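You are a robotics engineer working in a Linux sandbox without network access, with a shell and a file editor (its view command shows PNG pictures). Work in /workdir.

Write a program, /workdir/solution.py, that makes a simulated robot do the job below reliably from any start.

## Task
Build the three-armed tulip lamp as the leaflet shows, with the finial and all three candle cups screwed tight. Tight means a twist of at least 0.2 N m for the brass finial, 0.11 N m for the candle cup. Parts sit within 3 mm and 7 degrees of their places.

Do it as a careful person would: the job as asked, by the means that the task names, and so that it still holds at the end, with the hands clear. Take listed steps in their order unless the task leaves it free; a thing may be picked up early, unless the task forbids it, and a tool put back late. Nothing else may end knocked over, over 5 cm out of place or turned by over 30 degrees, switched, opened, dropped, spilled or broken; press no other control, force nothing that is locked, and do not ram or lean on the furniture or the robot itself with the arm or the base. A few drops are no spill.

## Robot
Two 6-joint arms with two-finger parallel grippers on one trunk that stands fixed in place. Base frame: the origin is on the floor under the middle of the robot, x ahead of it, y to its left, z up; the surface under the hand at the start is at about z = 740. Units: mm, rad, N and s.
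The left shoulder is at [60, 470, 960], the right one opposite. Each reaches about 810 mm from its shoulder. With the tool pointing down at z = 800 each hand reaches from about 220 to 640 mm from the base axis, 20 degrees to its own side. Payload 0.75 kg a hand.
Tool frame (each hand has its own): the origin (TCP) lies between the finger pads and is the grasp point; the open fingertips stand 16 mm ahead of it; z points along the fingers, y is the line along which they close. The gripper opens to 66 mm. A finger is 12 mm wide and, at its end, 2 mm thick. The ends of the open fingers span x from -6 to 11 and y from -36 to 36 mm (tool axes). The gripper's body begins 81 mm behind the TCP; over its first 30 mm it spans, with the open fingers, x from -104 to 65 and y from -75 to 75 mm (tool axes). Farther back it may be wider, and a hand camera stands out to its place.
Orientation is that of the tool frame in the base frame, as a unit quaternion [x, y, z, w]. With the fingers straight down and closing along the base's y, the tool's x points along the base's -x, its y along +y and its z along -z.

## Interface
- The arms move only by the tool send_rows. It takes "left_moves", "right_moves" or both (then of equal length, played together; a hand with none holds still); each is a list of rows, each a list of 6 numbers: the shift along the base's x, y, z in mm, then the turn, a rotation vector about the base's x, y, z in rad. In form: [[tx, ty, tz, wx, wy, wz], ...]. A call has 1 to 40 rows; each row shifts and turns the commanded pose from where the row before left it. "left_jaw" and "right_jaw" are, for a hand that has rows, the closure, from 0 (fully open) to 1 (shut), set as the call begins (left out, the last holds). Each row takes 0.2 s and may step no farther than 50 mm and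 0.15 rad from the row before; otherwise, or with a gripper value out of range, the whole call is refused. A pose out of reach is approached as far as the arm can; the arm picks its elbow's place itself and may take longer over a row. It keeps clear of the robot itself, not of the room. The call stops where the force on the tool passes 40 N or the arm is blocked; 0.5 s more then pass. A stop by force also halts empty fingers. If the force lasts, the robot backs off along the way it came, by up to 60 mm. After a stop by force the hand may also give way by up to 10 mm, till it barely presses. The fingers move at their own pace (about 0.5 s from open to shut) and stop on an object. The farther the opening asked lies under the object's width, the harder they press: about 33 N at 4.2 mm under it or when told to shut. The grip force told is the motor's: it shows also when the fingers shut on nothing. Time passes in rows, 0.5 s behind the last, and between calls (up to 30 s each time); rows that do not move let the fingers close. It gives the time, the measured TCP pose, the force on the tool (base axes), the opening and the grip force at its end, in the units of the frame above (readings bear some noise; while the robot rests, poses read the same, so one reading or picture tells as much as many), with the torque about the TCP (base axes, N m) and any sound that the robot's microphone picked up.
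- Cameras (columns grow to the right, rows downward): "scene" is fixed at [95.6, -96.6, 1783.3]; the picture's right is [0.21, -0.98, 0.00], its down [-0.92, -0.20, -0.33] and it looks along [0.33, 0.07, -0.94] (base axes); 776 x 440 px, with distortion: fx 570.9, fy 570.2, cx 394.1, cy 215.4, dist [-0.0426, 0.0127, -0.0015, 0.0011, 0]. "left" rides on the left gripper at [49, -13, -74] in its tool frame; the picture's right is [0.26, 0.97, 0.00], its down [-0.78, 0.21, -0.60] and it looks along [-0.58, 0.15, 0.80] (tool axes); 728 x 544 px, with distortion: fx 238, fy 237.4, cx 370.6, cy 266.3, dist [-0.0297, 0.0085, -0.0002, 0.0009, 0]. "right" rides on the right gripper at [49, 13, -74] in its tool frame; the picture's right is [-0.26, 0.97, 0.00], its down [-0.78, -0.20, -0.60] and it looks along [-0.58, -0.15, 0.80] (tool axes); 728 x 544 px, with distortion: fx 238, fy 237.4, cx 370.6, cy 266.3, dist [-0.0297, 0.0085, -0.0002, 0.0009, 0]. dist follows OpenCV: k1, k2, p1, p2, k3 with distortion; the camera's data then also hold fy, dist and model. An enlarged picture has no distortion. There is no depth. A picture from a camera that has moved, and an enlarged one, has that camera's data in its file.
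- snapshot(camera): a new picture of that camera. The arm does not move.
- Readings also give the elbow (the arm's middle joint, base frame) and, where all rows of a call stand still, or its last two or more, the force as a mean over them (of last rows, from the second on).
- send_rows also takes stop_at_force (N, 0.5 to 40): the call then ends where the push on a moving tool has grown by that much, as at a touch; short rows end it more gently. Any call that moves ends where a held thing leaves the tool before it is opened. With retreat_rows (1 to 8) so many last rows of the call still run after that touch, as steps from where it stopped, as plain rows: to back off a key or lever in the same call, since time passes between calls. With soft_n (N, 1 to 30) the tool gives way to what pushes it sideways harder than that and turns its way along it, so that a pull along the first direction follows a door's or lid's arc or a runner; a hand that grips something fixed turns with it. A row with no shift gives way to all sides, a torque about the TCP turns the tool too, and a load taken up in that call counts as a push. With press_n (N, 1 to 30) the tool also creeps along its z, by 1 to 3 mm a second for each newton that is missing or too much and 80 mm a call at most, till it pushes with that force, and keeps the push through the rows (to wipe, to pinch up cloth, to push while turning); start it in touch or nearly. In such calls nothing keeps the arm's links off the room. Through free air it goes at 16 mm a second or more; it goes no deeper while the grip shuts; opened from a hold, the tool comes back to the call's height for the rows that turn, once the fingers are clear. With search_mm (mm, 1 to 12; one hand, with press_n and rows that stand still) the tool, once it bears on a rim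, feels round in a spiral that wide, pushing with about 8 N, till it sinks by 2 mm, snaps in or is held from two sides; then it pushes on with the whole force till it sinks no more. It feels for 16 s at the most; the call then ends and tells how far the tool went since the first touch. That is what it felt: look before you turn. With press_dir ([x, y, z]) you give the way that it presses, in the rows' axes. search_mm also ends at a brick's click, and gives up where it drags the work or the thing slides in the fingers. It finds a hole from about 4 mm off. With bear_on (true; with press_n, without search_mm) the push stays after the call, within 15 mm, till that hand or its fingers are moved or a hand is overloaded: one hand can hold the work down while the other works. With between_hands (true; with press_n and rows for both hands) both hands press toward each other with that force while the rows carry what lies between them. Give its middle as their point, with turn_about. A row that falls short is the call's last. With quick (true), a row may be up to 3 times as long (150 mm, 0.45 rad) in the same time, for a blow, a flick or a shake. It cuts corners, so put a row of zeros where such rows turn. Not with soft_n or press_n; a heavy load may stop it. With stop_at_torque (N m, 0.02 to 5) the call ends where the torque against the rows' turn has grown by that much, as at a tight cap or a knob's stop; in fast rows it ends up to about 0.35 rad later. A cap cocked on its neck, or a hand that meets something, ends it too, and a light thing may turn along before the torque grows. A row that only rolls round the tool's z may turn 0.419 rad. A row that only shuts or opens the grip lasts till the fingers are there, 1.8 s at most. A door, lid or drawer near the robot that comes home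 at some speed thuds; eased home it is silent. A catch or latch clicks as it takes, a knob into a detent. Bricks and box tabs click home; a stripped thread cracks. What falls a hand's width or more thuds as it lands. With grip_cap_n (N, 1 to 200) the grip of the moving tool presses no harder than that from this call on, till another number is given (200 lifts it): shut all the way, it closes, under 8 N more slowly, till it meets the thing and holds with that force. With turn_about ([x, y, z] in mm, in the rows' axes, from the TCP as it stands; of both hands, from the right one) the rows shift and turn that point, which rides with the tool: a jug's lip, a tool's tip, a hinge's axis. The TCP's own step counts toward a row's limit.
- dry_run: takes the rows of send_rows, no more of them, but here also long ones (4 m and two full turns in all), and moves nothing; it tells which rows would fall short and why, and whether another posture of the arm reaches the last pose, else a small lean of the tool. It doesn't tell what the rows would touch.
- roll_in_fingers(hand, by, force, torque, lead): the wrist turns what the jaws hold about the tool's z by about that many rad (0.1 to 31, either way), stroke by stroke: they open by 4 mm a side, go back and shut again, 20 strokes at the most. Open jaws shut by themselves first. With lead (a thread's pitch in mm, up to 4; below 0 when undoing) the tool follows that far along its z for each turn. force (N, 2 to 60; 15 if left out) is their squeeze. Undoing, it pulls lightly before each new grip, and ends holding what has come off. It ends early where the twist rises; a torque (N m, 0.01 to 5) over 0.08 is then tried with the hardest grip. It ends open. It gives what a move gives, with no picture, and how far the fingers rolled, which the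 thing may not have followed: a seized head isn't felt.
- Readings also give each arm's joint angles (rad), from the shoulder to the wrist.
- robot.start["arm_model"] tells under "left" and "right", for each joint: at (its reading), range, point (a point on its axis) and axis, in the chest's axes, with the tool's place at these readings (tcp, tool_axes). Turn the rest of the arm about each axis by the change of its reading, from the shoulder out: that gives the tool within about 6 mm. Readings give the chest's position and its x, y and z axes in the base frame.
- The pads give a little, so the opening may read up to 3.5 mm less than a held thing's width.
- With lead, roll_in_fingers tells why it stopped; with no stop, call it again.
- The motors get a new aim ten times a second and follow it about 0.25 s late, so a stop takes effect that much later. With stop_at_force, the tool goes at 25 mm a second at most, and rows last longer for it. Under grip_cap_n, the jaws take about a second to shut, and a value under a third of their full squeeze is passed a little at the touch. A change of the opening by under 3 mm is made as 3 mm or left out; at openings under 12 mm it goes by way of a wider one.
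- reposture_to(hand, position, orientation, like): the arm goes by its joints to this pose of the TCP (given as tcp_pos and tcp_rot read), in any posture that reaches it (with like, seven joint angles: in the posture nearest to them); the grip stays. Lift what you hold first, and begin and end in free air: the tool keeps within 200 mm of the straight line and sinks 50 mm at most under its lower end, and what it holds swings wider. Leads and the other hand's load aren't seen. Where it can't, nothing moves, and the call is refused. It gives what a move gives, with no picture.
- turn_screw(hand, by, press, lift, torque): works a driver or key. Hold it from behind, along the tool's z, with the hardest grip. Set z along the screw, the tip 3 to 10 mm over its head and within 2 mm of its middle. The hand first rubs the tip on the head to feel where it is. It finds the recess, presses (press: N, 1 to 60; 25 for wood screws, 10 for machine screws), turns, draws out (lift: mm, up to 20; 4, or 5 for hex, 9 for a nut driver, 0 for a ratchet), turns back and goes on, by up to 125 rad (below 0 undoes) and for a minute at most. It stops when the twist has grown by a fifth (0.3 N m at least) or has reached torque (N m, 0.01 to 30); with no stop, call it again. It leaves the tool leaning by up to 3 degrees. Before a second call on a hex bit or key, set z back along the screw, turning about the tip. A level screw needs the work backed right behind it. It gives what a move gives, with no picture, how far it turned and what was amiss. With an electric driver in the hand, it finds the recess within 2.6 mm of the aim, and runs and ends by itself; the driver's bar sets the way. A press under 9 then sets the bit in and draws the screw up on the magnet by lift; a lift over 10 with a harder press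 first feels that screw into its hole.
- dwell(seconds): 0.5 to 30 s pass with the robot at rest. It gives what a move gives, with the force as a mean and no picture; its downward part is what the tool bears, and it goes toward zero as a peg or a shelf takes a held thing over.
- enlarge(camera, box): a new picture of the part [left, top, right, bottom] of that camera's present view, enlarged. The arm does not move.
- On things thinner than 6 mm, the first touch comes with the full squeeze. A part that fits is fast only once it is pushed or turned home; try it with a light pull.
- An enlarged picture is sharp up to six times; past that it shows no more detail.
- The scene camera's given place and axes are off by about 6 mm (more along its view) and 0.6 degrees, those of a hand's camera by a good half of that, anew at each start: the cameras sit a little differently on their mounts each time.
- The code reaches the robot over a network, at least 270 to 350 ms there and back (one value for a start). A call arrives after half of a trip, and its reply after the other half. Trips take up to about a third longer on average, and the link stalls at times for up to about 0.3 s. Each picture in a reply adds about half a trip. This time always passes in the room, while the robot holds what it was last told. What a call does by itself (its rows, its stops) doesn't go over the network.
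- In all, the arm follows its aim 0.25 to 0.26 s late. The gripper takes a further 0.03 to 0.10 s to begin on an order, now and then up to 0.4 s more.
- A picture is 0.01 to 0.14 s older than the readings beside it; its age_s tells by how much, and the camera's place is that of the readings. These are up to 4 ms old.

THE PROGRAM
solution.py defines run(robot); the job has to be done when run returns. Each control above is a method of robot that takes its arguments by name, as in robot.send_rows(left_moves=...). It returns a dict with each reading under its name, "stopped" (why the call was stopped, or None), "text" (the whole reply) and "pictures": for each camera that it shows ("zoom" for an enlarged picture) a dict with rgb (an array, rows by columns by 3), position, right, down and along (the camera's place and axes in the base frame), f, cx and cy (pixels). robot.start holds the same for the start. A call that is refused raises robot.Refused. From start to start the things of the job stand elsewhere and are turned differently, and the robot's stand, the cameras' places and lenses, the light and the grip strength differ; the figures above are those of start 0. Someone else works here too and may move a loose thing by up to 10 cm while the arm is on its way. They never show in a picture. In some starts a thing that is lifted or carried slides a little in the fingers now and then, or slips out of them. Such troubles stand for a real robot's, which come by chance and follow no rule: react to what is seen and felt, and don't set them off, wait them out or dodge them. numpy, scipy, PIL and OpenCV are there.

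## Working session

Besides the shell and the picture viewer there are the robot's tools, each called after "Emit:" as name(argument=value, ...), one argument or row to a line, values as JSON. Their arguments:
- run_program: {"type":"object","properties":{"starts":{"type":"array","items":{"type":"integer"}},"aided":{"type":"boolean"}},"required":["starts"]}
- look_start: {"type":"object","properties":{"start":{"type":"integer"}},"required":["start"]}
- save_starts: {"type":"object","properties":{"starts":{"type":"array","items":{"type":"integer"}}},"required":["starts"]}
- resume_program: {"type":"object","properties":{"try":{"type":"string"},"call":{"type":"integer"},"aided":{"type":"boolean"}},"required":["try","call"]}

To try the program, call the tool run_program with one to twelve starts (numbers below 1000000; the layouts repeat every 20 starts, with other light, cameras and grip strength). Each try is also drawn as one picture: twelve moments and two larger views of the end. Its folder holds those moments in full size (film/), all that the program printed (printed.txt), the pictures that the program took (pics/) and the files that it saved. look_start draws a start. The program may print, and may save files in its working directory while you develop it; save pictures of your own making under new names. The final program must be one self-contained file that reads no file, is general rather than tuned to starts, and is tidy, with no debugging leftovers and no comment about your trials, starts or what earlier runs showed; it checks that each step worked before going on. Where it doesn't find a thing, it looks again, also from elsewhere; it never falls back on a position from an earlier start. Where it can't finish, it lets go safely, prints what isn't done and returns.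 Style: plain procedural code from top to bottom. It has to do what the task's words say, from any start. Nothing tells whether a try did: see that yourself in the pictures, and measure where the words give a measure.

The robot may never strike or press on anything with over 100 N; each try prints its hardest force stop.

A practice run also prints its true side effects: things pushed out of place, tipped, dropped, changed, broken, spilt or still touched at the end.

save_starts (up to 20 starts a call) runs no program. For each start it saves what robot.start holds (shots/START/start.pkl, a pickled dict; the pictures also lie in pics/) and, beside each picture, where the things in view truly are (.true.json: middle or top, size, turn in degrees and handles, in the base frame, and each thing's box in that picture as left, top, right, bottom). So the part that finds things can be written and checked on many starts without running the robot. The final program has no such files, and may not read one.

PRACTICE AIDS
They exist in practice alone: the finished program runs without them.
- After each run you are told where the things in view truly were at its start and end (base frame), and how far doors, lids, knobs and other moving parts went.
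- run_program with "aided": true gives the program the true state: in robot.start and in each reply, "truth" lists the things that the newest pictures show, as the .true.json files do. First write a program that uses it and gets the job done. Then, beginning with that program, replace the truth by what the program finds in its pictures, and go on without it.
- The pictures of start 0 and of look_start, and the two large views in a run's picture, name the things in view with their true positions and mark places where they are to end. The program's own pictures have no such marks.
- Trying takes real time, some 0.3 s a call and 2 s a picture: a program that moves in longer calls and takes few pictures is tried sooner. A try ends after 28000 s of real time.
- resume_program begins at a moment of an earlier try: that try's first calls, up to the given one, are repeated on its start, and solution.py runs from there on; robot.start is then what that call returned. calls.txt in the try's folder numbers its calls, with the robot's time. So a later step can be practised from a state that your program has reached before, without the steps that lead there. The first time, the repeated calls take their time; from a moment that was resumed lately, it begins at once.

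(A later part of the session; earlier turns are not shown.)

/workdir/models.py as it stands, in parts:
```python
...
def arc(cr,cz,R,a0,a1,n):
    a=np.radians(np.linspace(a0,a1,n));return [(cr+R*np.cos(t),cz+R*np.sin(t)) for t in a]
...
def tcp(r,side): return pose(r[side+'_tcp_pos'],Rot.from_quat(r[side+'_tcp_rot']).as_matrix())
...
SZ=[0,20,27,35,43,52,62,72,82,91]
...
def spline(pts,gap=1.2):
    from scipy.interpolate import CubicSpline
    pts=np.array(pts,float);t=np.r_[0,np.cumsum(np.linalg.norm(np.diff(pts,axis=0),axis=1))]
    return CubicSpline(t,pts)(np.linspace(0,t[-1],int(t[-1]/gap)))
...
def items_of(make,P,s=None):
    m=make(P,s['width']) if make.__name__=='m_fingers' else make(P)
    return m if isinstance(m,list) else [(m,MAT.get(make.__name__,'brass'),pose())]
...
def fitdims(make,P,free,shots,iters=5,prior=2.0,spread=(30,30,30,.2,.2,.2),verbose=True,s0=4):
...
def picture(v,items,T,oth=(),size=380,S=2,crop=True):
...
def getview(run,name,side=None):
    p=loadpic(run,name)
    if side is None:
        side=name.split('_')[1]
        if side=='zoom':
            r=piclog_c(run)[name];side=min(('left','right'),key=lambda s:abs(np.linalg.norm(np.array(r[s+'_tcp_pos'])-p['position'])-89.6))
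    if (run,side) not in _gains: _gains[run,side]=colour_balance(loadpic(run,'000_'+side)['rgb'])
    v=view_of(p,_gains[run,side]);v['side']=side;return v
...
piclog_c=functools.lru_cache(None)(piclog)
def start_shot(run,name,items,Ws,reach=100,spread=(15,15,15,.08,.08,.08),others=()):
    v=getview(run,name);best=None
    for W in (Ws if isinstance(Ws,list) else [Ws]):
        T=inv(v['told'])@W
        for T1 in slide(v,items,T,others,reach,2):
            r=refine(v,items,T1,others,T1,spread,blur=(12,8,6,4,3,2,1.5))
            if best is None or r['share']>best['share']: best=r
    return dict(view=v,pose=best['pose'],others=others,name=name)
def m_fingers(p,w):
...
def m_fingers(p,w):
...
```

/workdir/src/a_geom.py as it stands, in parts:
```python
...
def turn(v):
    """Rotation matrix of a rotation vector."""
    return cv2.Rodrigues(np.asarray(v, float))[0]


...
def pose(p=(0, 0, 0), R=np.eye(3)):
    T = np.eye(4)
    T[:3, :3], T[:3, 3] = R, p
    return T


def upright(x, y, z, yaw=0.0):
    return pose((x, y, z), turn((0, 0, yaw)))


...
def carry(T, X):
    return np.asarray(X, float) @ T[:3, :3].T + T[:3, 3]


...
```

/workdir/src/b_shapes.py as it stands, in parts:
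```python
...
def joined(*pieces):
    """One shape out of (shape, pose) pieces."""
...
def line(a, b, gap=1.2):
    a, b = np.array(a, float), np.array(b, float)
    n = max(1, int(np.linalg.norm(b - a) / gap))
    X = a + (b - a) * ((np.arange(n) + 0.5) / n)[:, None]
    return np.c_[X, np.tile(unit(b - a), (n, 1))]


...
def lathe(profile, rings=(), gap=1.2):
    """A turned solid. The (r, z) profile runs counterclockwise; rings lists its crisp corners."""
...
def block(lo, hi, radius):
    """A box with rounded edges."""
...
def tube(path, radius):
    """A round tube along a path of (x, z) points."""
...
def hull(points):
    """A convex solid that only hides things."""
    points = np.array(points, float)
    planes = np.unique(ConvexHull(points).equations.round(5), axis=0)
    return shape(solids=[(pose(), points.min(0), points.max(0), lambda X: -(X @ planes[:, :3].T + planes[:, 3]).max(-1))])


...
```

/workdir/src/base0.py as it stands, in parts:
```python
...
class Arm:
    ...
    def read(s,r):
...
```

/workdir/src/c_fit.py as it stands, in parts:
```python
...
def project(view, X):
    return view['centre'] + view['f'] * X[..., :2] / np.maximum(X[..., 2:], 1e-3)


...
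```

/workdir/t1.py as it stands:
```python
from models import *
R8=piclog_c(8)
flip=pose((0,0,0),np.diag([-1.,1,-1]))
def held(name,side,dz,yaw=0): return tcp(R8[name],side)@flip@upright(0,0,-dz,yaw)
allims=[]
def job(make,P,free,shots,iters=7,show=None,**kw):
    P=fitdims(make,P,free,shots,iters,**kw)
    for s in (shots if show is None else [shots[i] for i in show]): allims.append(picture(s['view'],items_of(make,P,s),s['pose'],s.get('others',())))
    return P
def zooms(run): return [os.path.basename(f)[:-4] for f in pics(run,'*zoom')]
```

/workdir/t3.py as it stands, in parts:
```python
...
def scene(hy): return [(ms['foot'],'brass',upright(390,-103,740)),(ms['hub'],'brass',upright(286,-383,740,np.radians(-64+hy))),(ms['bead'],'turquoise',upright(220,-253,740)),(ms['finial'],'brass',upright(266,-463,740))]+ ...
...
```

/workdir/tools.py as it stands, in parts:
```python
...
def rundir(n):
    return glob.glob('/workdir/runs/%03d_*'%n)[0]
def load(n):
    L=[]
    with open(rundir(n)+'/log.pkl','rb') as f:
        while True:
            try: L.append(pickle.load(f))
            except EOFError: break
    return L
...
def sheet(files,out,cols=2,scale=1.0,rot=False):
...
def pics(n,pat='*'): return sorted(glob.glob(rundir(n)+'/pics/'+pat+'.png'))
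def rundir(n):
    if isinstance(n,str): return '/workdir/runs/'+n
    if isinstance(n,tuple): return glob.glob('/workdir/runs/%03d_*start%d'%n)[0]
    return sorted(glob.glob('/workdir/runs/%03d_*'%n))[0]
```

View /workdir/v/a.png

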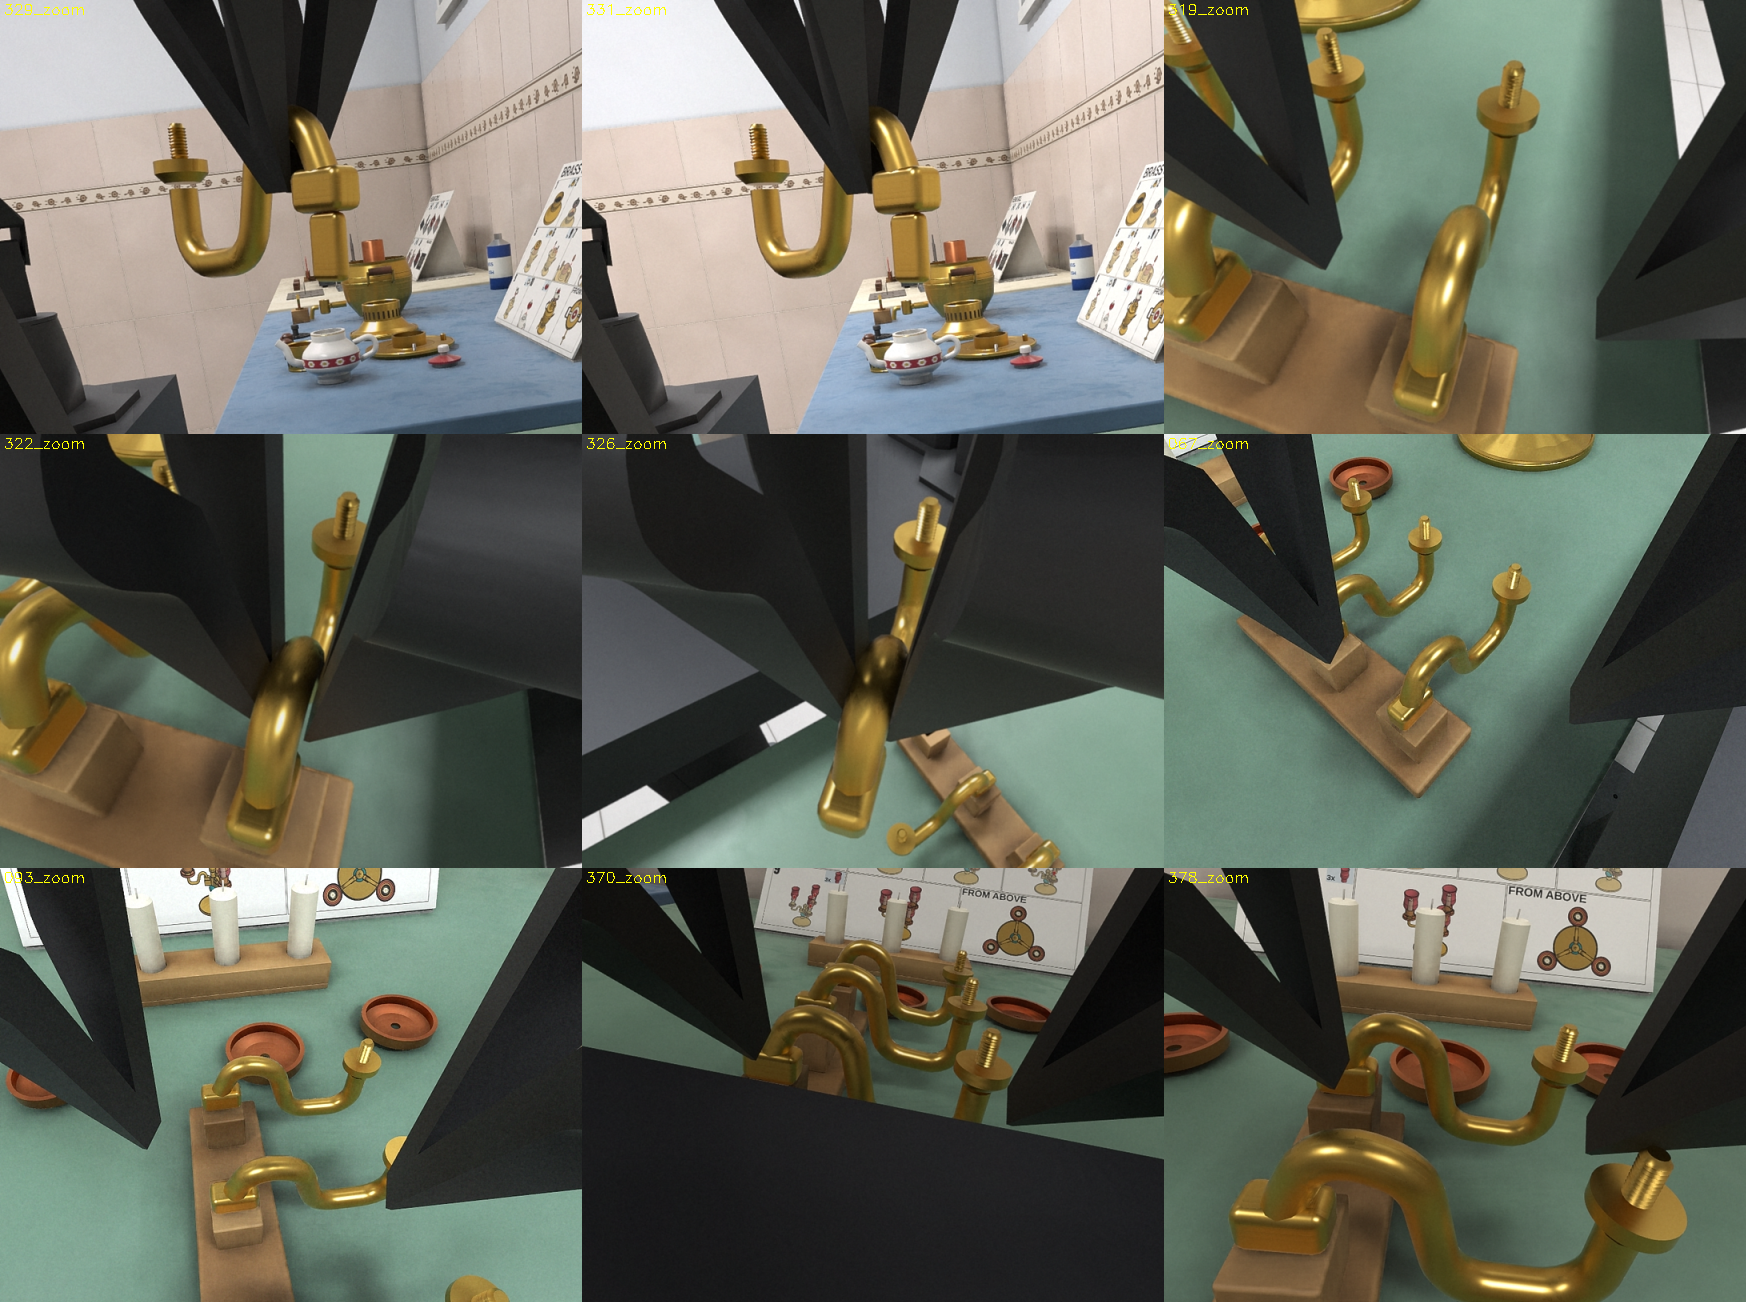

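```bash
cd /workdir && cat >> models.py <<'E'
def m_arm(p):
    ten=block((-p['tl'],-p['tw'],-p['th']),(p['tl'],p['tw'],0),p['tr'])
    head=block((-p['hl'],-p['hw'],0),(p['hl'],p['hw'],p['hh']),p['hr'])
    L=p['L'];z=p['zc']
    path=[(p['x0'],p['hh']-1),(p['x1'],14),(p['x2'],p['z2']),(13,p['z3']),(p['x4'],p['z4']),(p['x5'],10),(p['x6'],-1),(p['x7'],p['z7']),(51,p['z8']),(p['x9'],p['z9']),(p['x10'],1),(p['x11'],p['ze'])]
    tb=tube(spline(path),p['r'])
    col=lathe([(0,z-p['c2']),(p['r2'],z-p['c2']),(p['rc'],z-p['c1']),(p['rc'],z),(p['rs'],z),(p['rs'],z+p['hs']-1.2),(p['rt'],z+p['hs']),(0,z+p['hs'])],rings=(2,3,6))
    return joined((ten,pose()),(head,pose()),(tb,pose()),(col,pose((L,0,0))))
P_arm=dict(tl=7,tw=3,th=18,tr=1.2,hl=9,hw=5,hh=9,hr=1.8,L=72,x0=0,x1=1,x2=5,z2=20,z3=22,x4=23,z4=20,x5=31,x6=34,x7=40,z7=-10,z8=-12,x9=64,z9=-10,x10=70,x11=72,ze=13,r=4,zc=21,c1=3,c2=6,r2=5,rc=9,rs=2.9,rt=2.2,hs=14)
E
cat > t7.py <<'E'
from t1 import *
it=items_of(m_arm,P_arm)
A=lambda x:upright(x,201,774,-np.pi/2)
def rack(x): return [(hull([(a,b,c) for a in(-11,11) for b in(-8,8) for c in(-25,-0.3)]),'wood',pose())]
def mk(run,name,W,inrack=True,w=66,**kw):
    v=getview(run,name);tool=inv(v['told'])@tcp(piclog_c(run)[name],v['side'])
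    fing=[(m,a,tool) for m,a,_ in m_fingers(P_fingers,w)] if w else []
    its=it+(rack(0) if inrack else [])
    s=start_shot(run,name,its,W,others=fing,**kw)
    if inrack: s['others']=fing+[(m,a,s['pose']) for m,a,_ in rack(0)]
    return s
shots=[mk((9,20),'378_zoom',A(370),reach=70),mk((9,20),'378_zoom',A(315),reach=70),mk(5,'093_zoom',A(370),reach=50),mk(5,'093_zoom',A(315),reach=50),mk(5,'067_zoom',A(260),reach=50),mk(8,'319_zoom',A(260),reach=90)]
r=R8['329_zoom'];W=tcp(r,'left')@flip@upright(-14,0,-21)
v=getview(8,'329_zoom');Ws=[W@pose((0,0,0),turn((0,a,0))) for a in(-.1,0,.1)]
shots.append(start_shot(8,'329_zoom',it,Ws,reach=120,spread=(20,20,20,.15,.15,.15)))
sheet([picture(s['view'],it,s['pose'],s['others'],size=440) for s in shots],'v/a.png',4,1,True)
import pickle;pickle.dump([s['pose'] for s in shots],open('v/armposes.pkl','wb'))
E
python3 t7.py
```

```text
(no output)
```

View /workdir/v/a.png

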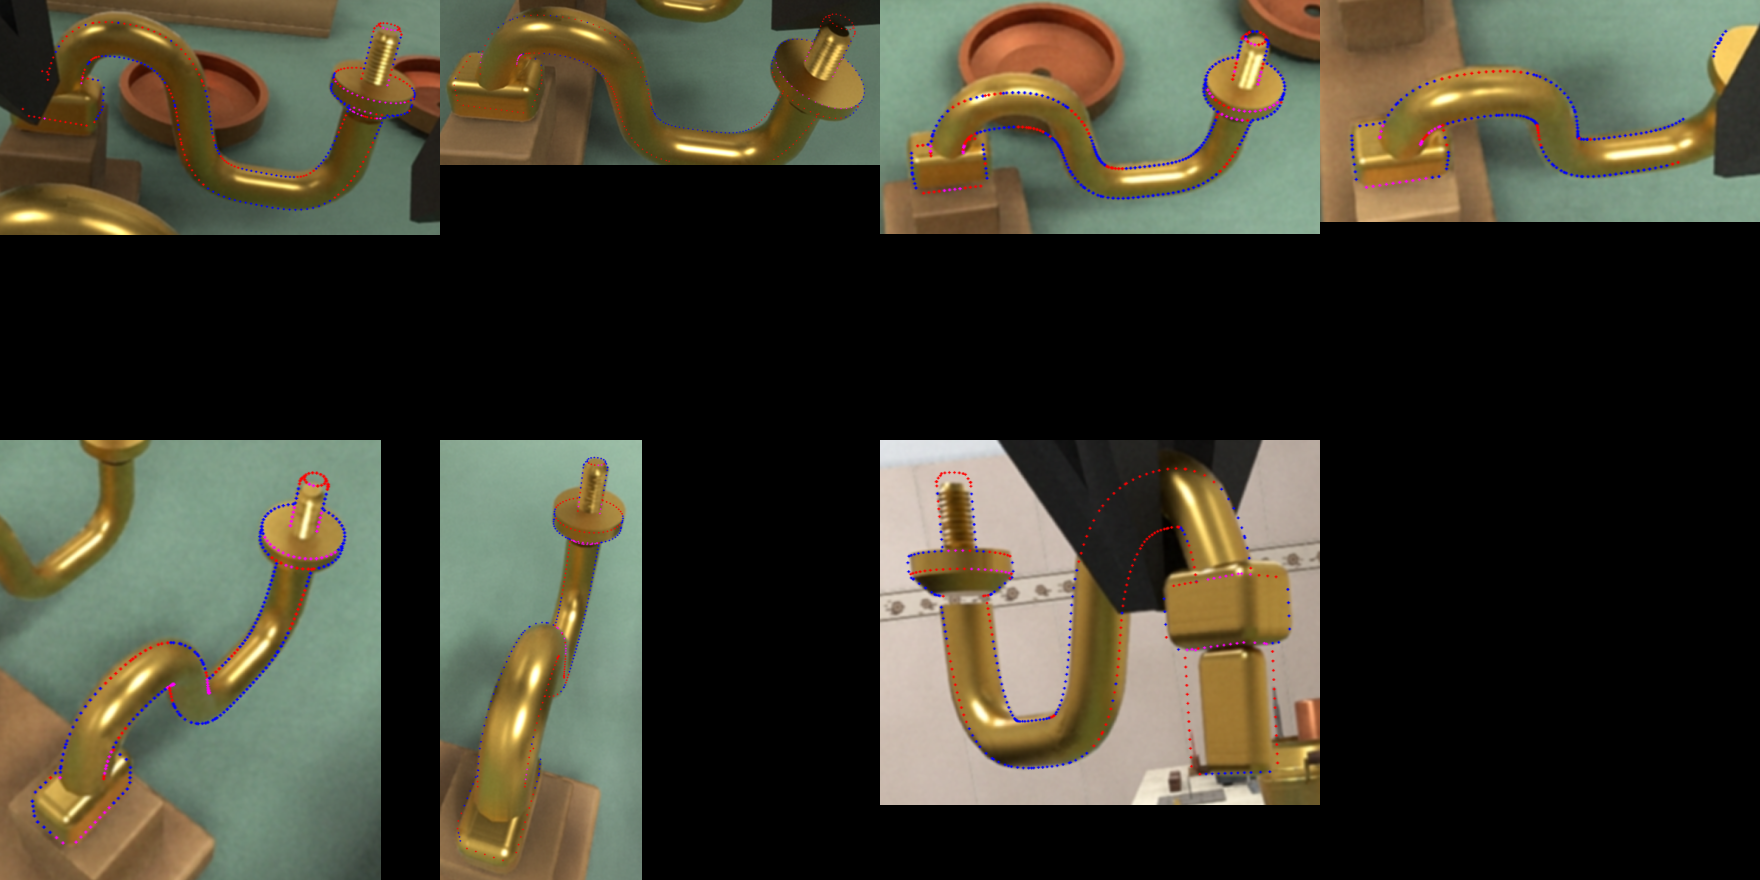

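```bash
cd /workdir && cat >> t7.py <<'E'
v=shots[-1]['view'];tool=inv(v['told'])@tcp(r,'left');shots[-1]['others']=[(m,a,tool) for m,a,_ in m_fingers(P_fingers,8)]
shots.append(mk(8,'326_zoom',tcp(R8['326_zoom'],'left')@flip@upright(-14,0,-21),inrack=False,w=8,reach=70))
P=dict(P_arm,tl=5.5,tw=2.5,hs=12,z3=24,z2=21.5,z4=22)
free=[k for k in P if k not in('th','tr')]
P=fitdims(m_arm,P,free,shots,iters=9,prior=1.5,s0=5)
print(P)
it=items_of(m_arm,P)
sheet([picture(s['view'],it,s['pose'],s['others'],size=440) for s in shots],'v/a.png',4,1,True)
E
python3 t7.py
```

```text
tl=6.31(0.30), tw=1.74(0.30), hl=9.66(0.11), hw=5.35(0.09), hh=11.55(0.19), hr=2.57(0.32), L=70.39(0.33), x0=0.13(0.28), x1=1.91(0.14), x2=6.31(0.40), z2=22.10(0.40), z3=25.04(0.20), x4=24.25(0.81), z4=21.55(0.77), x5=29.97(0.17), x6=32.75(0.18), x7=38.43(0.71), z7=-9.88(0.53), z8=-12.74(0.26), x9=66.67(0.49), z9=-9.87(0.54), x10=70.24(0.34), x11=70.09(0.44), ze=12.99(1.06), r=4.64(0.03), zc=20.79(0.33), c1=4.00(0.10), c2=6.77(0.35), r2=5.86(0.48), rc=8.89(0.06), rs=2.88(0.05), rt=1.91(0.07), hs=11.87(0.11)
share [0.76 0.73 0.82 0.8  0.84 0.76 0.72 0.75]
{'tl': 6.31, 'tw': 1.74, 'th': 18, 'tr': 1.2, 'hl': 9.66, 'hw': 5.35, 'hh': 11.55, 'hr': 2.57, 'L': 70.39, 'x0': 0.13, 'x1': 1.91, 'x2': 6.31, 'z2': 22.1, 'z3': 25.04, 'x4': 24.25, 'z4': 21.55, 'x5': 29.97, 'x6': 32.75, 'x7': 38.43, 'z7': -9.88, 'z8': -12.74, 'x9': 66.67, 'z9': -9.87, 'x10': 70.24, 'x11': 70.09, 'ze': 12.99, 'r': 4.64, 'zc': 20.79, 'c1': 4.0, 'c2': 6.77, 'r2': 5.86, 'rc': 8.89, 'rs': 2.88, 'rt': 1.91, 'hs': 11.87}
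```

View /workdir/v/a.png

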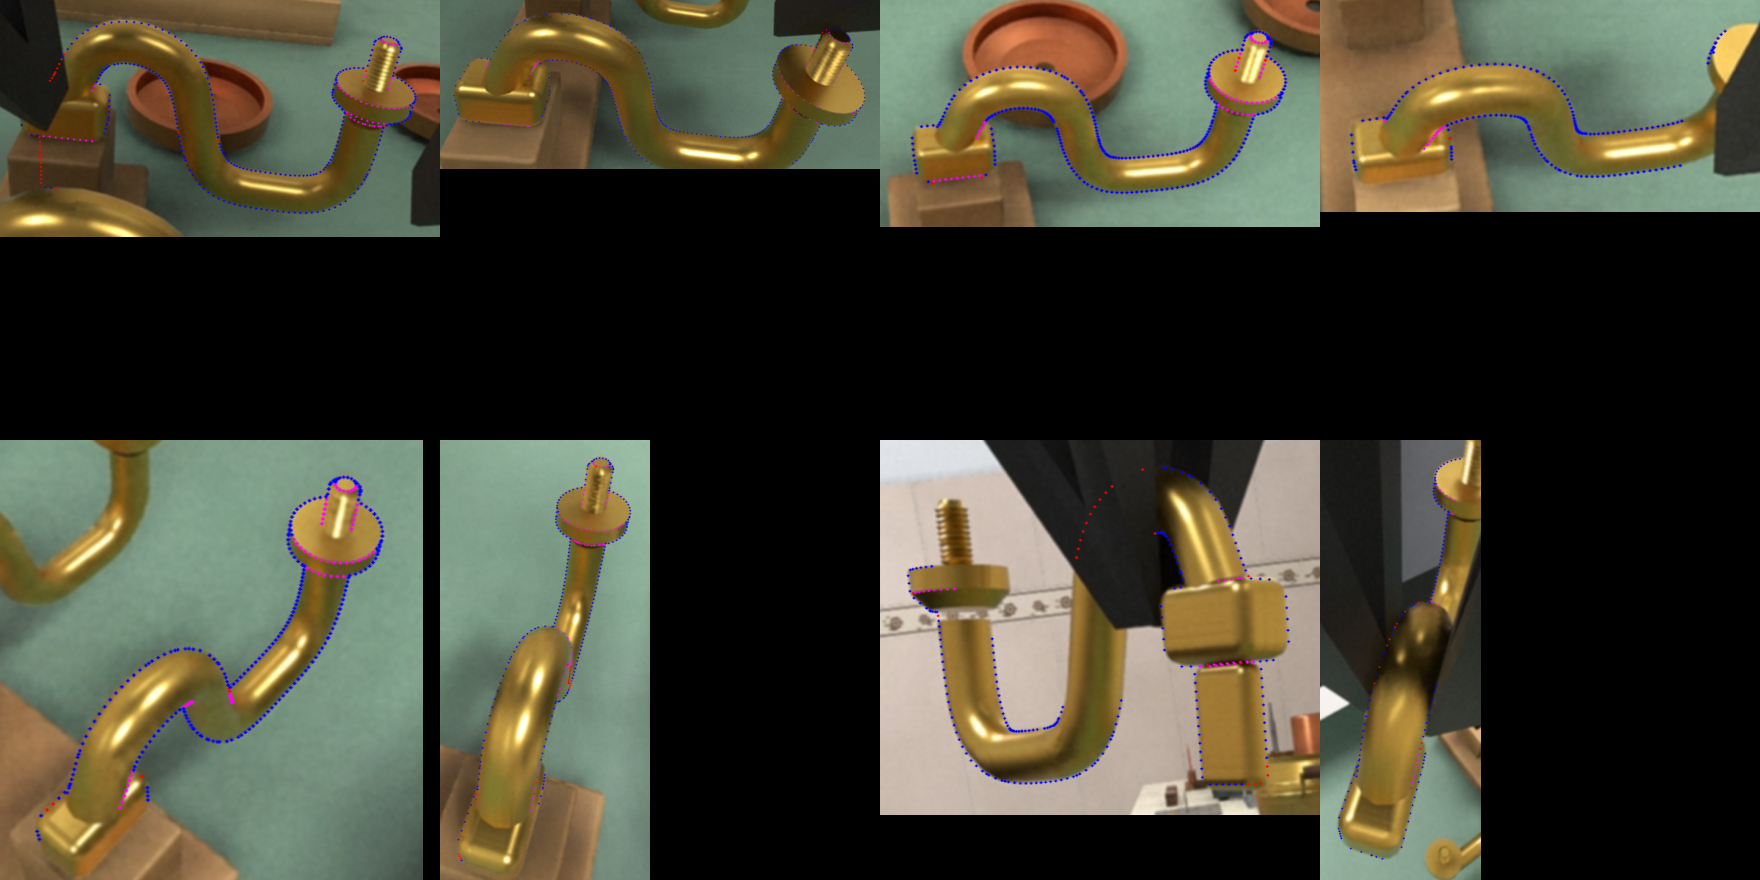

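```bash
cd /workdir && sed -i 's/^P=dict(P_arm,tl=5.5.*/P=dict(P_arm,**{"tl": 6.3, "tw": 2, "th": 19, "tr": 1.2, "hl": 10, "hw": 5.5, "hh": 12, "hr": 2.57, "L": 71, "x0": 0.13, "x1": 1.91, "x2": 6.31, "z2": 22.1, "z3": 25.2, "x4": 24.5, "z4": 21.7, "x5": 30.2, "x6": 33, "x7": 38.8, "z7": -9.88, "z8": -12.74, "x9": 67, "z9": -9.87, "x10": 71, "x11": 71, "ze": 13, "r": 4.7, "zc": 21, "c1": 4.0, "c2": 6.77, "r2": 5.86, "rc": 9, "rs": 2.88, "rt": 1.91, "hs": 12})/; s/^free=.*/free=[k for k in P if k not in("tr","rc","hs","ze")]/; s/iters=9,prior=1.5,s0=5/iters=7,prior=1.0,s0=3/' t7.py && python3 t7.py | tail -3; python3 - <<'E'
from t1 import *
print([os.path.basename(f) for f in pics(8)][318:340])
print(sorted(os.listdir(rundir(8)+'/film')))
import pickle
s=pickle.load(open('shots/0/start.pkl','rb'));print(s['arm_model']['left'])
print(open(glob.glob('shots/0/pics/*scene.true.json')[0]).read()[:2500])
E
```

```text
tl=6.24(0.32), tw=1.89(0.33), th=19.11(0.26), hl=9.77(0.11), hw=5.39(0.09), hh=11.71(0.19), hr=2.62(0.33), L=71.01(0.22), x0=0.07(0.26), x1=1.83(0.13), x2=6.53(0.45), z2=22.54(0.43), z3=25.30(0.18), x4=24.80(0.57), z4=21.37(0.60), x5=30.17(0.15), x6=33.00(0.15), x7=38.41(0.61), z7=-9.78(0.49), z8=-13.01(0.23), x9=67.66(0.39), z9=-9.74(0.41), x10=70.94(0.22), x11=70.77(0.38), r=4.69(0.02), zc=20.97(0.24), c1=4.03(0.10), c2=6.82(0.32), r2=5.98(0.43), rs=2.91(0.05), rt=1.93(0.07)
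share [0.78 0.75 0.83 0.8  0.84 0.77 0.76 0.76]
{'tl': 6.24, 'tw': 1.89, 'th': 19.11, 'tr': 1.2, 'hl': 9.77, 'hw': 5.39, 'hh': 11.71, 'hr': 2.62, 'L': 71.01, 'x0': 0.07, 'x1': 1.83, 'x2': 6.53, 'z2': 22.54, 'z3': 25.3, 'x4': 24.8, 'z4': 21.37, 'x5': 30.17, 'x6': 33.0, 'x7': 38.41, 'z7': -9.78, 'z8': -13.01, 'x9': 67.66, 'z9': -9.74, 'x10': 70.94, 'x11': 70.77, 'ze': 13, 'r': 4.69, 'zc': 20.97, 'c1': 4.03, 'c2': 6.82, 'r2': 5.98, 'rc': 9, 'rs': 2.91, 'rt': 1.93, 'hs': 12}
[]
['00_0s.png', '01_24s.png', '02_53s.png', '03_82s.png', '04_109s.png', '05_137s.png', '06_172s.png', '07_216s.png', '08_271s.png', '09_357s.png', '10_440s.png', '11_542s.png']
{'at': [0.87616, 0.12863, 0.0, 1.43257, -0.0007, 1.59383, 0.87424], 'range': [[-3.05433, 3.05433], [-1.81514, 1.22173], [0.0, 0.0], [0.03491, 3.10669], [-3.05433, 3.05433], [-1.8326, 2.19911], [-3.05433, 3.05433]], 'point': [[60.0, 470.0, -48.0], [60.0, 470.0, 0.0], [60.0, 470.0, 0.0], [122.4, 395.1, 289.9], [250.5, 241.4, 291.8], [314.5, 164.6, 292.8], [313.6, 165.7, 188.0]], 'axis': [[0.0, 0.0, -1.0], [0.7683, 0.6401, 0.0], [0.0, 0.0, 0.0], [0.7683, 0.6401, 0.0], [-0.6401, 0.7682, -0.0096], [0.7682, 0.6402, 0.0007], [0.008, -0.0108, 0.9999]], 'slides': [False, False, False, False, False, False, False], 'tcp': [312.9, 166.7, 93.0], 'tool_axes': [[-1.0, 0.001, 0.0073], [0.0011, 0.9999, 0.0108], [-0.0073, 0.0108, -0.9999]]}
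{"time_s": 0.0, "things": [{"name": "lamp foot", "centre": [390.0, -103.0, 806.0], "size": [136.0, 136.0, 132.0], "yaw": -58.0, "tilt": 0, "foot_top_z": [740.0, 872.0], "box": [390, 215, 462, 285]}, {"name": "turquoise bead", "centre": [220.0, -253.0, 754.0], "size": [38.0, 38.0, 28.0], "yaw": -97.0, "tilt": 0, "foot_top_z": [740.0, 768.0], "box": [479, 345, 502, 367]}, {"name": "lamp hub", "centre": [286.0, -383.0, 756.0], "size": [67.0, 58.0, 32.0], "yaw": -64.0, "tilt": 0, "foot_top_z": [740.0, 772.0], "box": [551, 318, 589, 354]}, {"name": "lamp arm", "centre": [260.0, 165.0, 782.0], "size": [90.0, 18.0, 53.0], "yaw": -90.0, "tilt": 1, "foot_top_z": [756.0, 809.0], "box": [240, 273, 289, 290]}, {"name": "drip pan", "centre": [450.0, 63.0, 746.0], "size": [54.0, 54.0, 12.0], "yaw": -98.0, "tilt": 0, "foot_top_z": [740.0, 752.0], "box": [333, 188, 362, 216]}, {"name": "short candle", "centre": [530.0, 240.0, 780.0], "size": [20.0, 20.0, 70.0], "yaw": -90.0, "tilt": 0, "foot_top_z": [745.0, 815.0], "box": [259, 128, 275, 149]}, {"name": "tulip shade", "centre": [609.0, -256.0, 790.0], "size": [59.0, 59.0, 100.0], "yaw": -112.0, "tilt": 0, "foot_top_z": [740.0, 840.0], "box": [523, 126, 549, 168]}, {"name": "lamp arm", "centre": [315.0, 165.0, 782.0], "size": [90.0, 18.0, 53.0], "yaw": -90.0, "tilt": 1, "foot_top_z": [756.0, 809.0], "box": [250, 245, 297, 262]}, {"name": "drip pan", "centre": [434.0, 165.0, 746.0], "size": [54.0, 54.0, 12.0], "yaw": -91.0, "tilt": 0, "foot_top_z": [740.0, 752.0], "box": [280, 186, 308, 213]}, {"name": "short candle", "centre": [530.0, 180.0, 780.0], "size": [20.0, 20.0, 70.0], "yaw": -90.0, "tilt": 0, "foot_top_z": [745.0, 815.0], "box": [290, 135, 304, 155]}, {"name": "tulip shade", "centre": [484.0, -261.0, 790.0], "size": [59.0, 59.0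, 100.0], "yaw": -59.0, "tilt": 0, "foot_top_z": [740.0, 840.0]}, {"name": "lamp arm", "centre": [370.0, 165.0, 782.0], "size": [90.0, 18.0, 53.0], "yaw": -90.0, "tilt": 1, "foot_top_z": [756.0, 809.0], "box": [258, 216, 306, 233]}, {"name": "drip pan", "centre": [437.0, 309.0, 746.0], "size": [54.0, 54.0, 12.0], "yaw": -114.0, "tilt": 0, "foot_top_z": [740.0, 752.0], "box": [231, 179, 238, 184]}, {"name": "short candle", "centre": [530.0, 120.0, 780.0], "size": [20.0, 20.0, 70.0], "yaw": -90.0, "tilt": 0, "foot_top_z": [745.0, 815.0], "box": [320, 140, 333, 162]}, {"name": "tulip shade", "centre": [496.0, -455.0, 790.0], "size": [59.0, 59.0, 100.0], "yaw": -88.0, "tilt": 0, "foot_top_z": [7
```

```bash
cd /workdir && cat >> models.py <<'E'
P_arm={'tl': 6.24, 'tw': 1.89, 'th': 19.11, 'tr': 1.2, 'hl': 9.77, 'hw': 5.39, 'hh': 11.71, 'hr': 2.62, 'L': 71.01, 'x0': 0.07, 'x1': 1.83, 'x2': 6.53, 'z2': 22.54, 'z3': 25.3, 'x4': 24.8, 'z4': 21.37, 'x5': 30.17, 'x6': 33.0, 'x7': 38.41, 'z7': -9.78, 'z8': -13.01, 'x9': 67.66, 'z9': -9.74, 'x10': 70.94, 'x11': 70.77, 'ze': 13, 'r': 4.69, 'zc': 20.97, 'c1': 4.03, 'c2': 6.82, 'r2': 5.98, 'rc': 9, 'rs': 2.91, 'rt': 1.93, 'hs': 12}
E
python3 - <<'E'
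from t1 import *
n=[os.path.basename(f)[:-4] for f in pics(8) if 'zoom' not in f];print(n[-40:])
fs=[f for f in pics(8) if any(k in f for k in('328_','330_','293_','296_'))]+[rundir(8)+'/film/08_271s.png',rundir(8)+'/film/11_542s.png']
sheet([cv2.imread(f)[::-1,::-1] if 'pics' in f else cv2.imread(f) for f in fs],'v/a.png',3,0.85)
E
```

```text
['000_left', '000_right', '000_scene', '007_right', '025_left', '050_right', '067_left', '096_right', '113_left', '135_right', '151_left', '173_right', '188_left', '210_right', '225_left', '242_left', '257_right', '278_left', '293_right', '313_left', '328_right']
```

View /workdir/v/a.png

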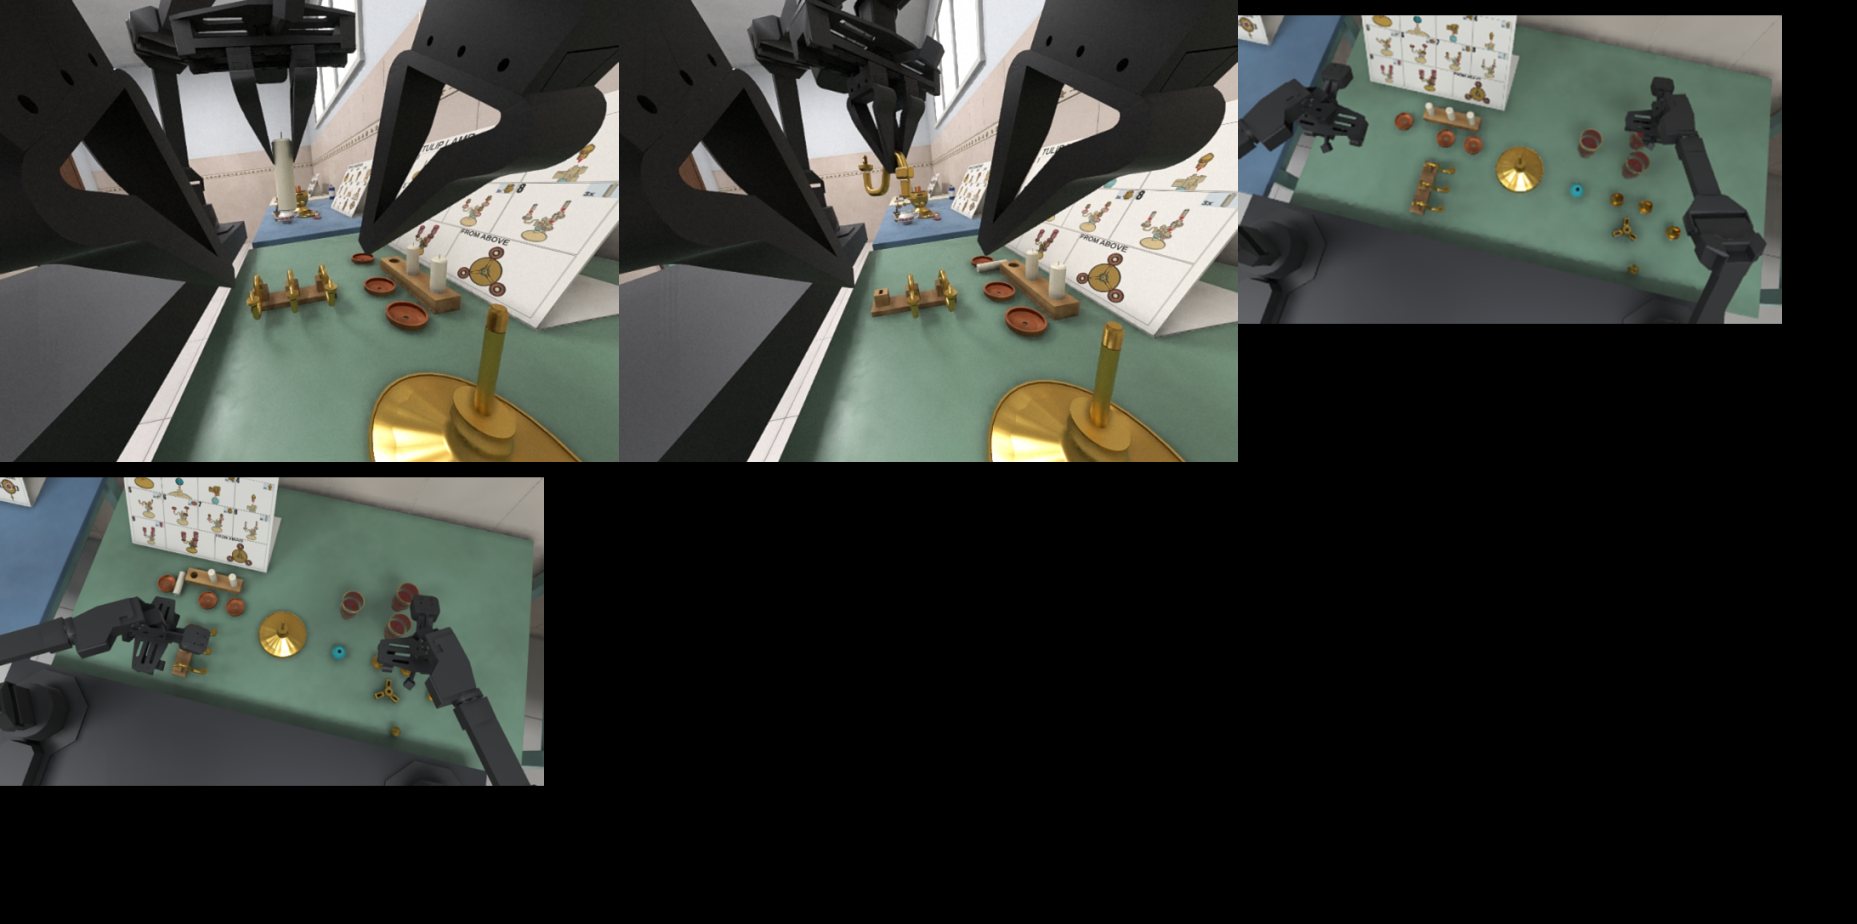

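```bash
cd /workdir && cat >> models.py <<'E'
def m_shade(p):
    out=[(p['r%d'%z],z) for z in SZ]+[(p['r98'],98)]
    skin=lathe([(0,0)]+out,rings=(1,),gap=1.6);skin['solids']=lathe([(0,0)]+out+[(0,98)])['solids']
    skin['solids']=[]
    rim=lathe(arc(p['rc'],p['zc'],p['rr'],-90,270,9))
    body=lathe([(0,0)]+out+[(0,98)],rings=(1,),gap=1.6)
    return [(body,'glass',pose()),(rim,'brass',pose())]
E
cat > t8.py <<'E'
from t1 import *
it=items_of(m_shade,P_shade)
def mk(run,name,W,it,w=66,**kw):
    v=getview(run,name);tool=inv(v['told'])@tcp(piclog_c(run)[name],v['side'])
    fing=[(m,a,tool) for m,a,_ in m_fingers(P_fingers,w)] if w else []
    return start_shot(run,name,it,W,others=fing,**kw)
S=upright(496,-455,740)
z0=zooms((9,0));print(z0)
shots=[mk((9,20),'351_zoom',S,it),mk((9,20),'360_zoom',S,it),mk((9,0),z0[3],S,it),mk((9,0),z0[4],S,it)]
P=job(m_shade,P_shade,['r%d'%z for z in SZ]+['rc','rr'],shots,prior=0.7,s0=3);print(P)
it=items_of(m_candle,P_candle)
Cn=lambda y:upright(530,y,745)
rack=[(hull([(a,b,c) for a in(-17,17) for b in(-25,25) for c in(-5,17)]),'wood',pose())]
shots=[mk(5,'093_zoom',Cn(180),it+rack,reach=40),mk(8,'283_zoom',Cn(240),it+rack,reach=80),mk(8,'286_zoom',Cn(240),it+rack,reach=80,w=19),mk(8,'291_zoom',held('291_zoom','left',63),it,reach=60,w=19),mk(8,'294_zoom',held('294_zoom','left',63),it,reach=130,w=0)]
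for s in shots[:3]: s['others']=list(s['others'])+[(m,a,s['pose']) for m,a,_ in rack]
P=job(m_candle,P_candle,['c','rt','r0','z0'],shots,prior=1,s0=3);print(P)
sheet(allims,'v/a.png',5,1,True)
E
python3 t8.py
```

```text
['334_zoom', '342_zoom', '344_zoom', '352_zoom', '361_zoom', '371_zoom', '379_zoom', '388_zoom', '391_zoom', '394_zoom', '397_zoom', '400_zoom']
r0=17.21(0.15), r20=17.25(0.19), r27=19.76(0.28), r35=24.34(0.18), r43=27.43(0.13), r52=27.31(0.14), r62=25.46(0.21), r72=24.61(0.20), r82=24.82(0.20), r91=26.61(0.18), rc=28.05(0.11), rr=0.88(0.04)
share [0.61 0.45 0.62 0.56]
{'r0': 17.21, 'r20': 17.25, 'r27': 19.76, 'r35': 24.34, 'r43': 27.43, 'r52': 27.31, 'r62': 25.46, 'r72': 24.61, 'r82': 24.82, 'r91': 26.61, 'r98': 28.5, 'rc': 28.05, 'zc': 99.1, 'rr': 0.88, 'b0r': 27.8, 'b0z': 44, 'b1r': 27.7, 'b1z': 50}
c=2.39(0.46), rt=7.84(0.63), r0=8.50(0.60), z0=2.23(0.64)
share [0.67 0.92 0.71 0.81 0.07]
{'r0': 8.5, 'z0': 2.23, 'c': 2.39, 'rt': 7.84}
```

View /workdir/v/a.png

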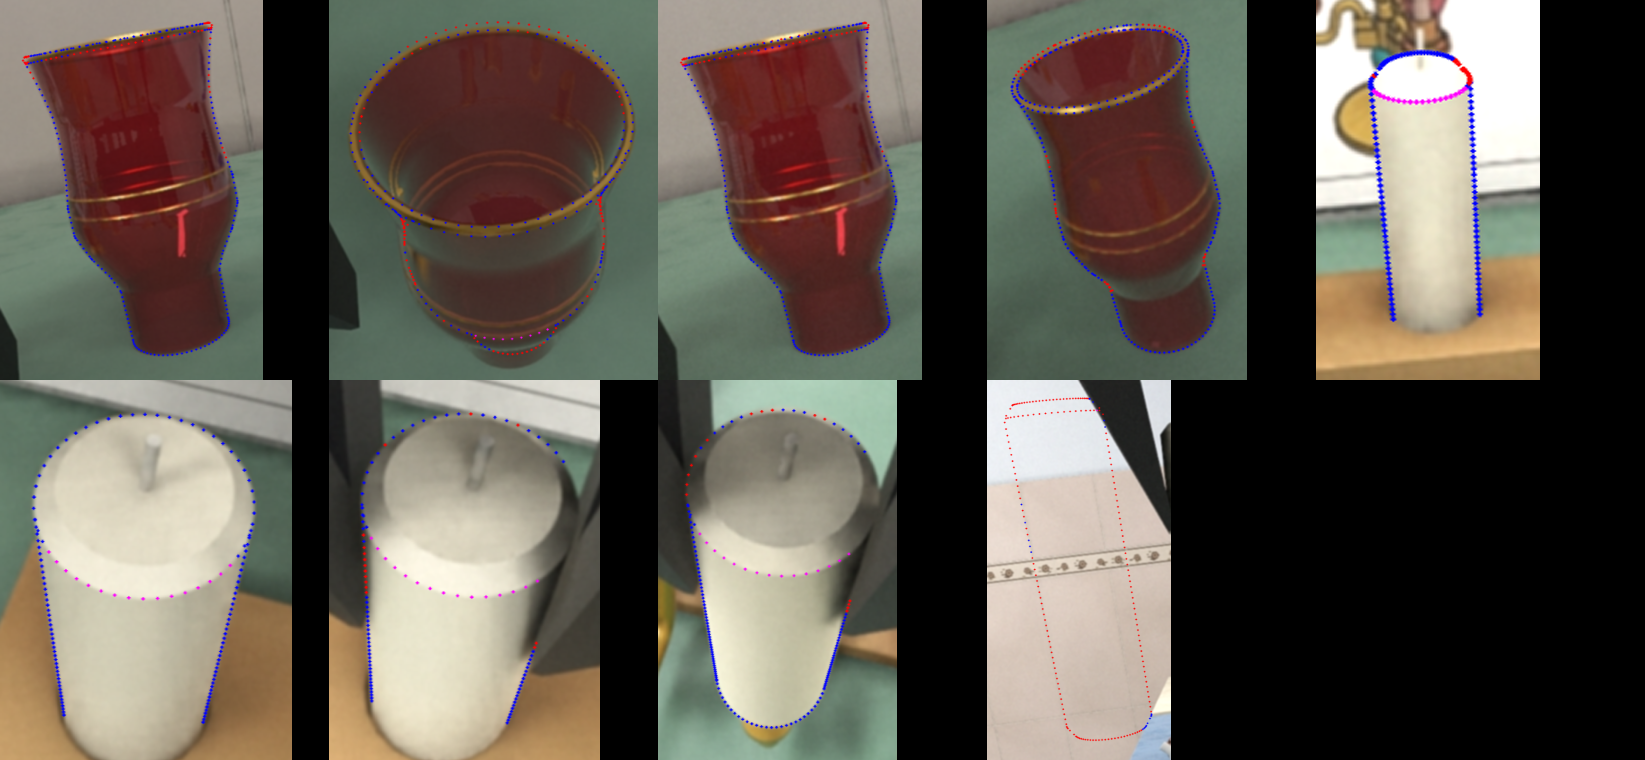

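```bash
cd /workdir && cat > t9.py <<'E'
from t1 import *
import pickle
out,tool=pickle.load(open('v/cal0.pkl','rb'))
def box(lo,hi):
    L=[]
    for i in range(3):
        j,k=(i+1)%3,(i+2)%3
        for a in(lo[j],hi[j]):
            for b in(lo[k],hi[k]):
                p=np.zeros(3);q=np.zeros(3);p[i]=lo[i];q[i]=hi[i];p[j]=q[j]=a;p[k]=q[k]=b;L.append(line(p,q,3)[:,:3])
    return np.vstack(L)
geo=[box((100,-600,740),(180,600,828)),box((238,186,740),(392,216,750)),box((513,90,740),(547,270,762))]+[box((x-8,190,750),(x+8,212,775)) for x in(260,315,370)]
geo.append(np.vstack([line((600,40,740),(600,330,740),3)[:,:3],line((600,40,740),(670,40,1000),3)[:,:3],line((600,330,740),(670,330,1000),3)[:,:3]]))
ims=[]
for i in (0,1,4,5):
    o=out[i];v=getview((9,0),o['name']);im=cv2.resize(np.clip(v['image'][...,::-1],0,255).astype(np.uint8),None,fx=2,fy=2,interpolation=cv2.INTER_CUBIC)
    for g in geo:
        C=carry(inv(o['true']),g);C=C[C[:,2]>20]
        for p in project(v,C): cv2.circle(im,tuple(int(x) for x in np.clip(p*2,-1e4,1e4)),1,(0,0,255),-1)
    ims.append(im[::-1,::-1][:640,:1150])
sheet(ims,'v/a.png',2,0.85)
E
python3 t9.py
```

```text
(no output)
```

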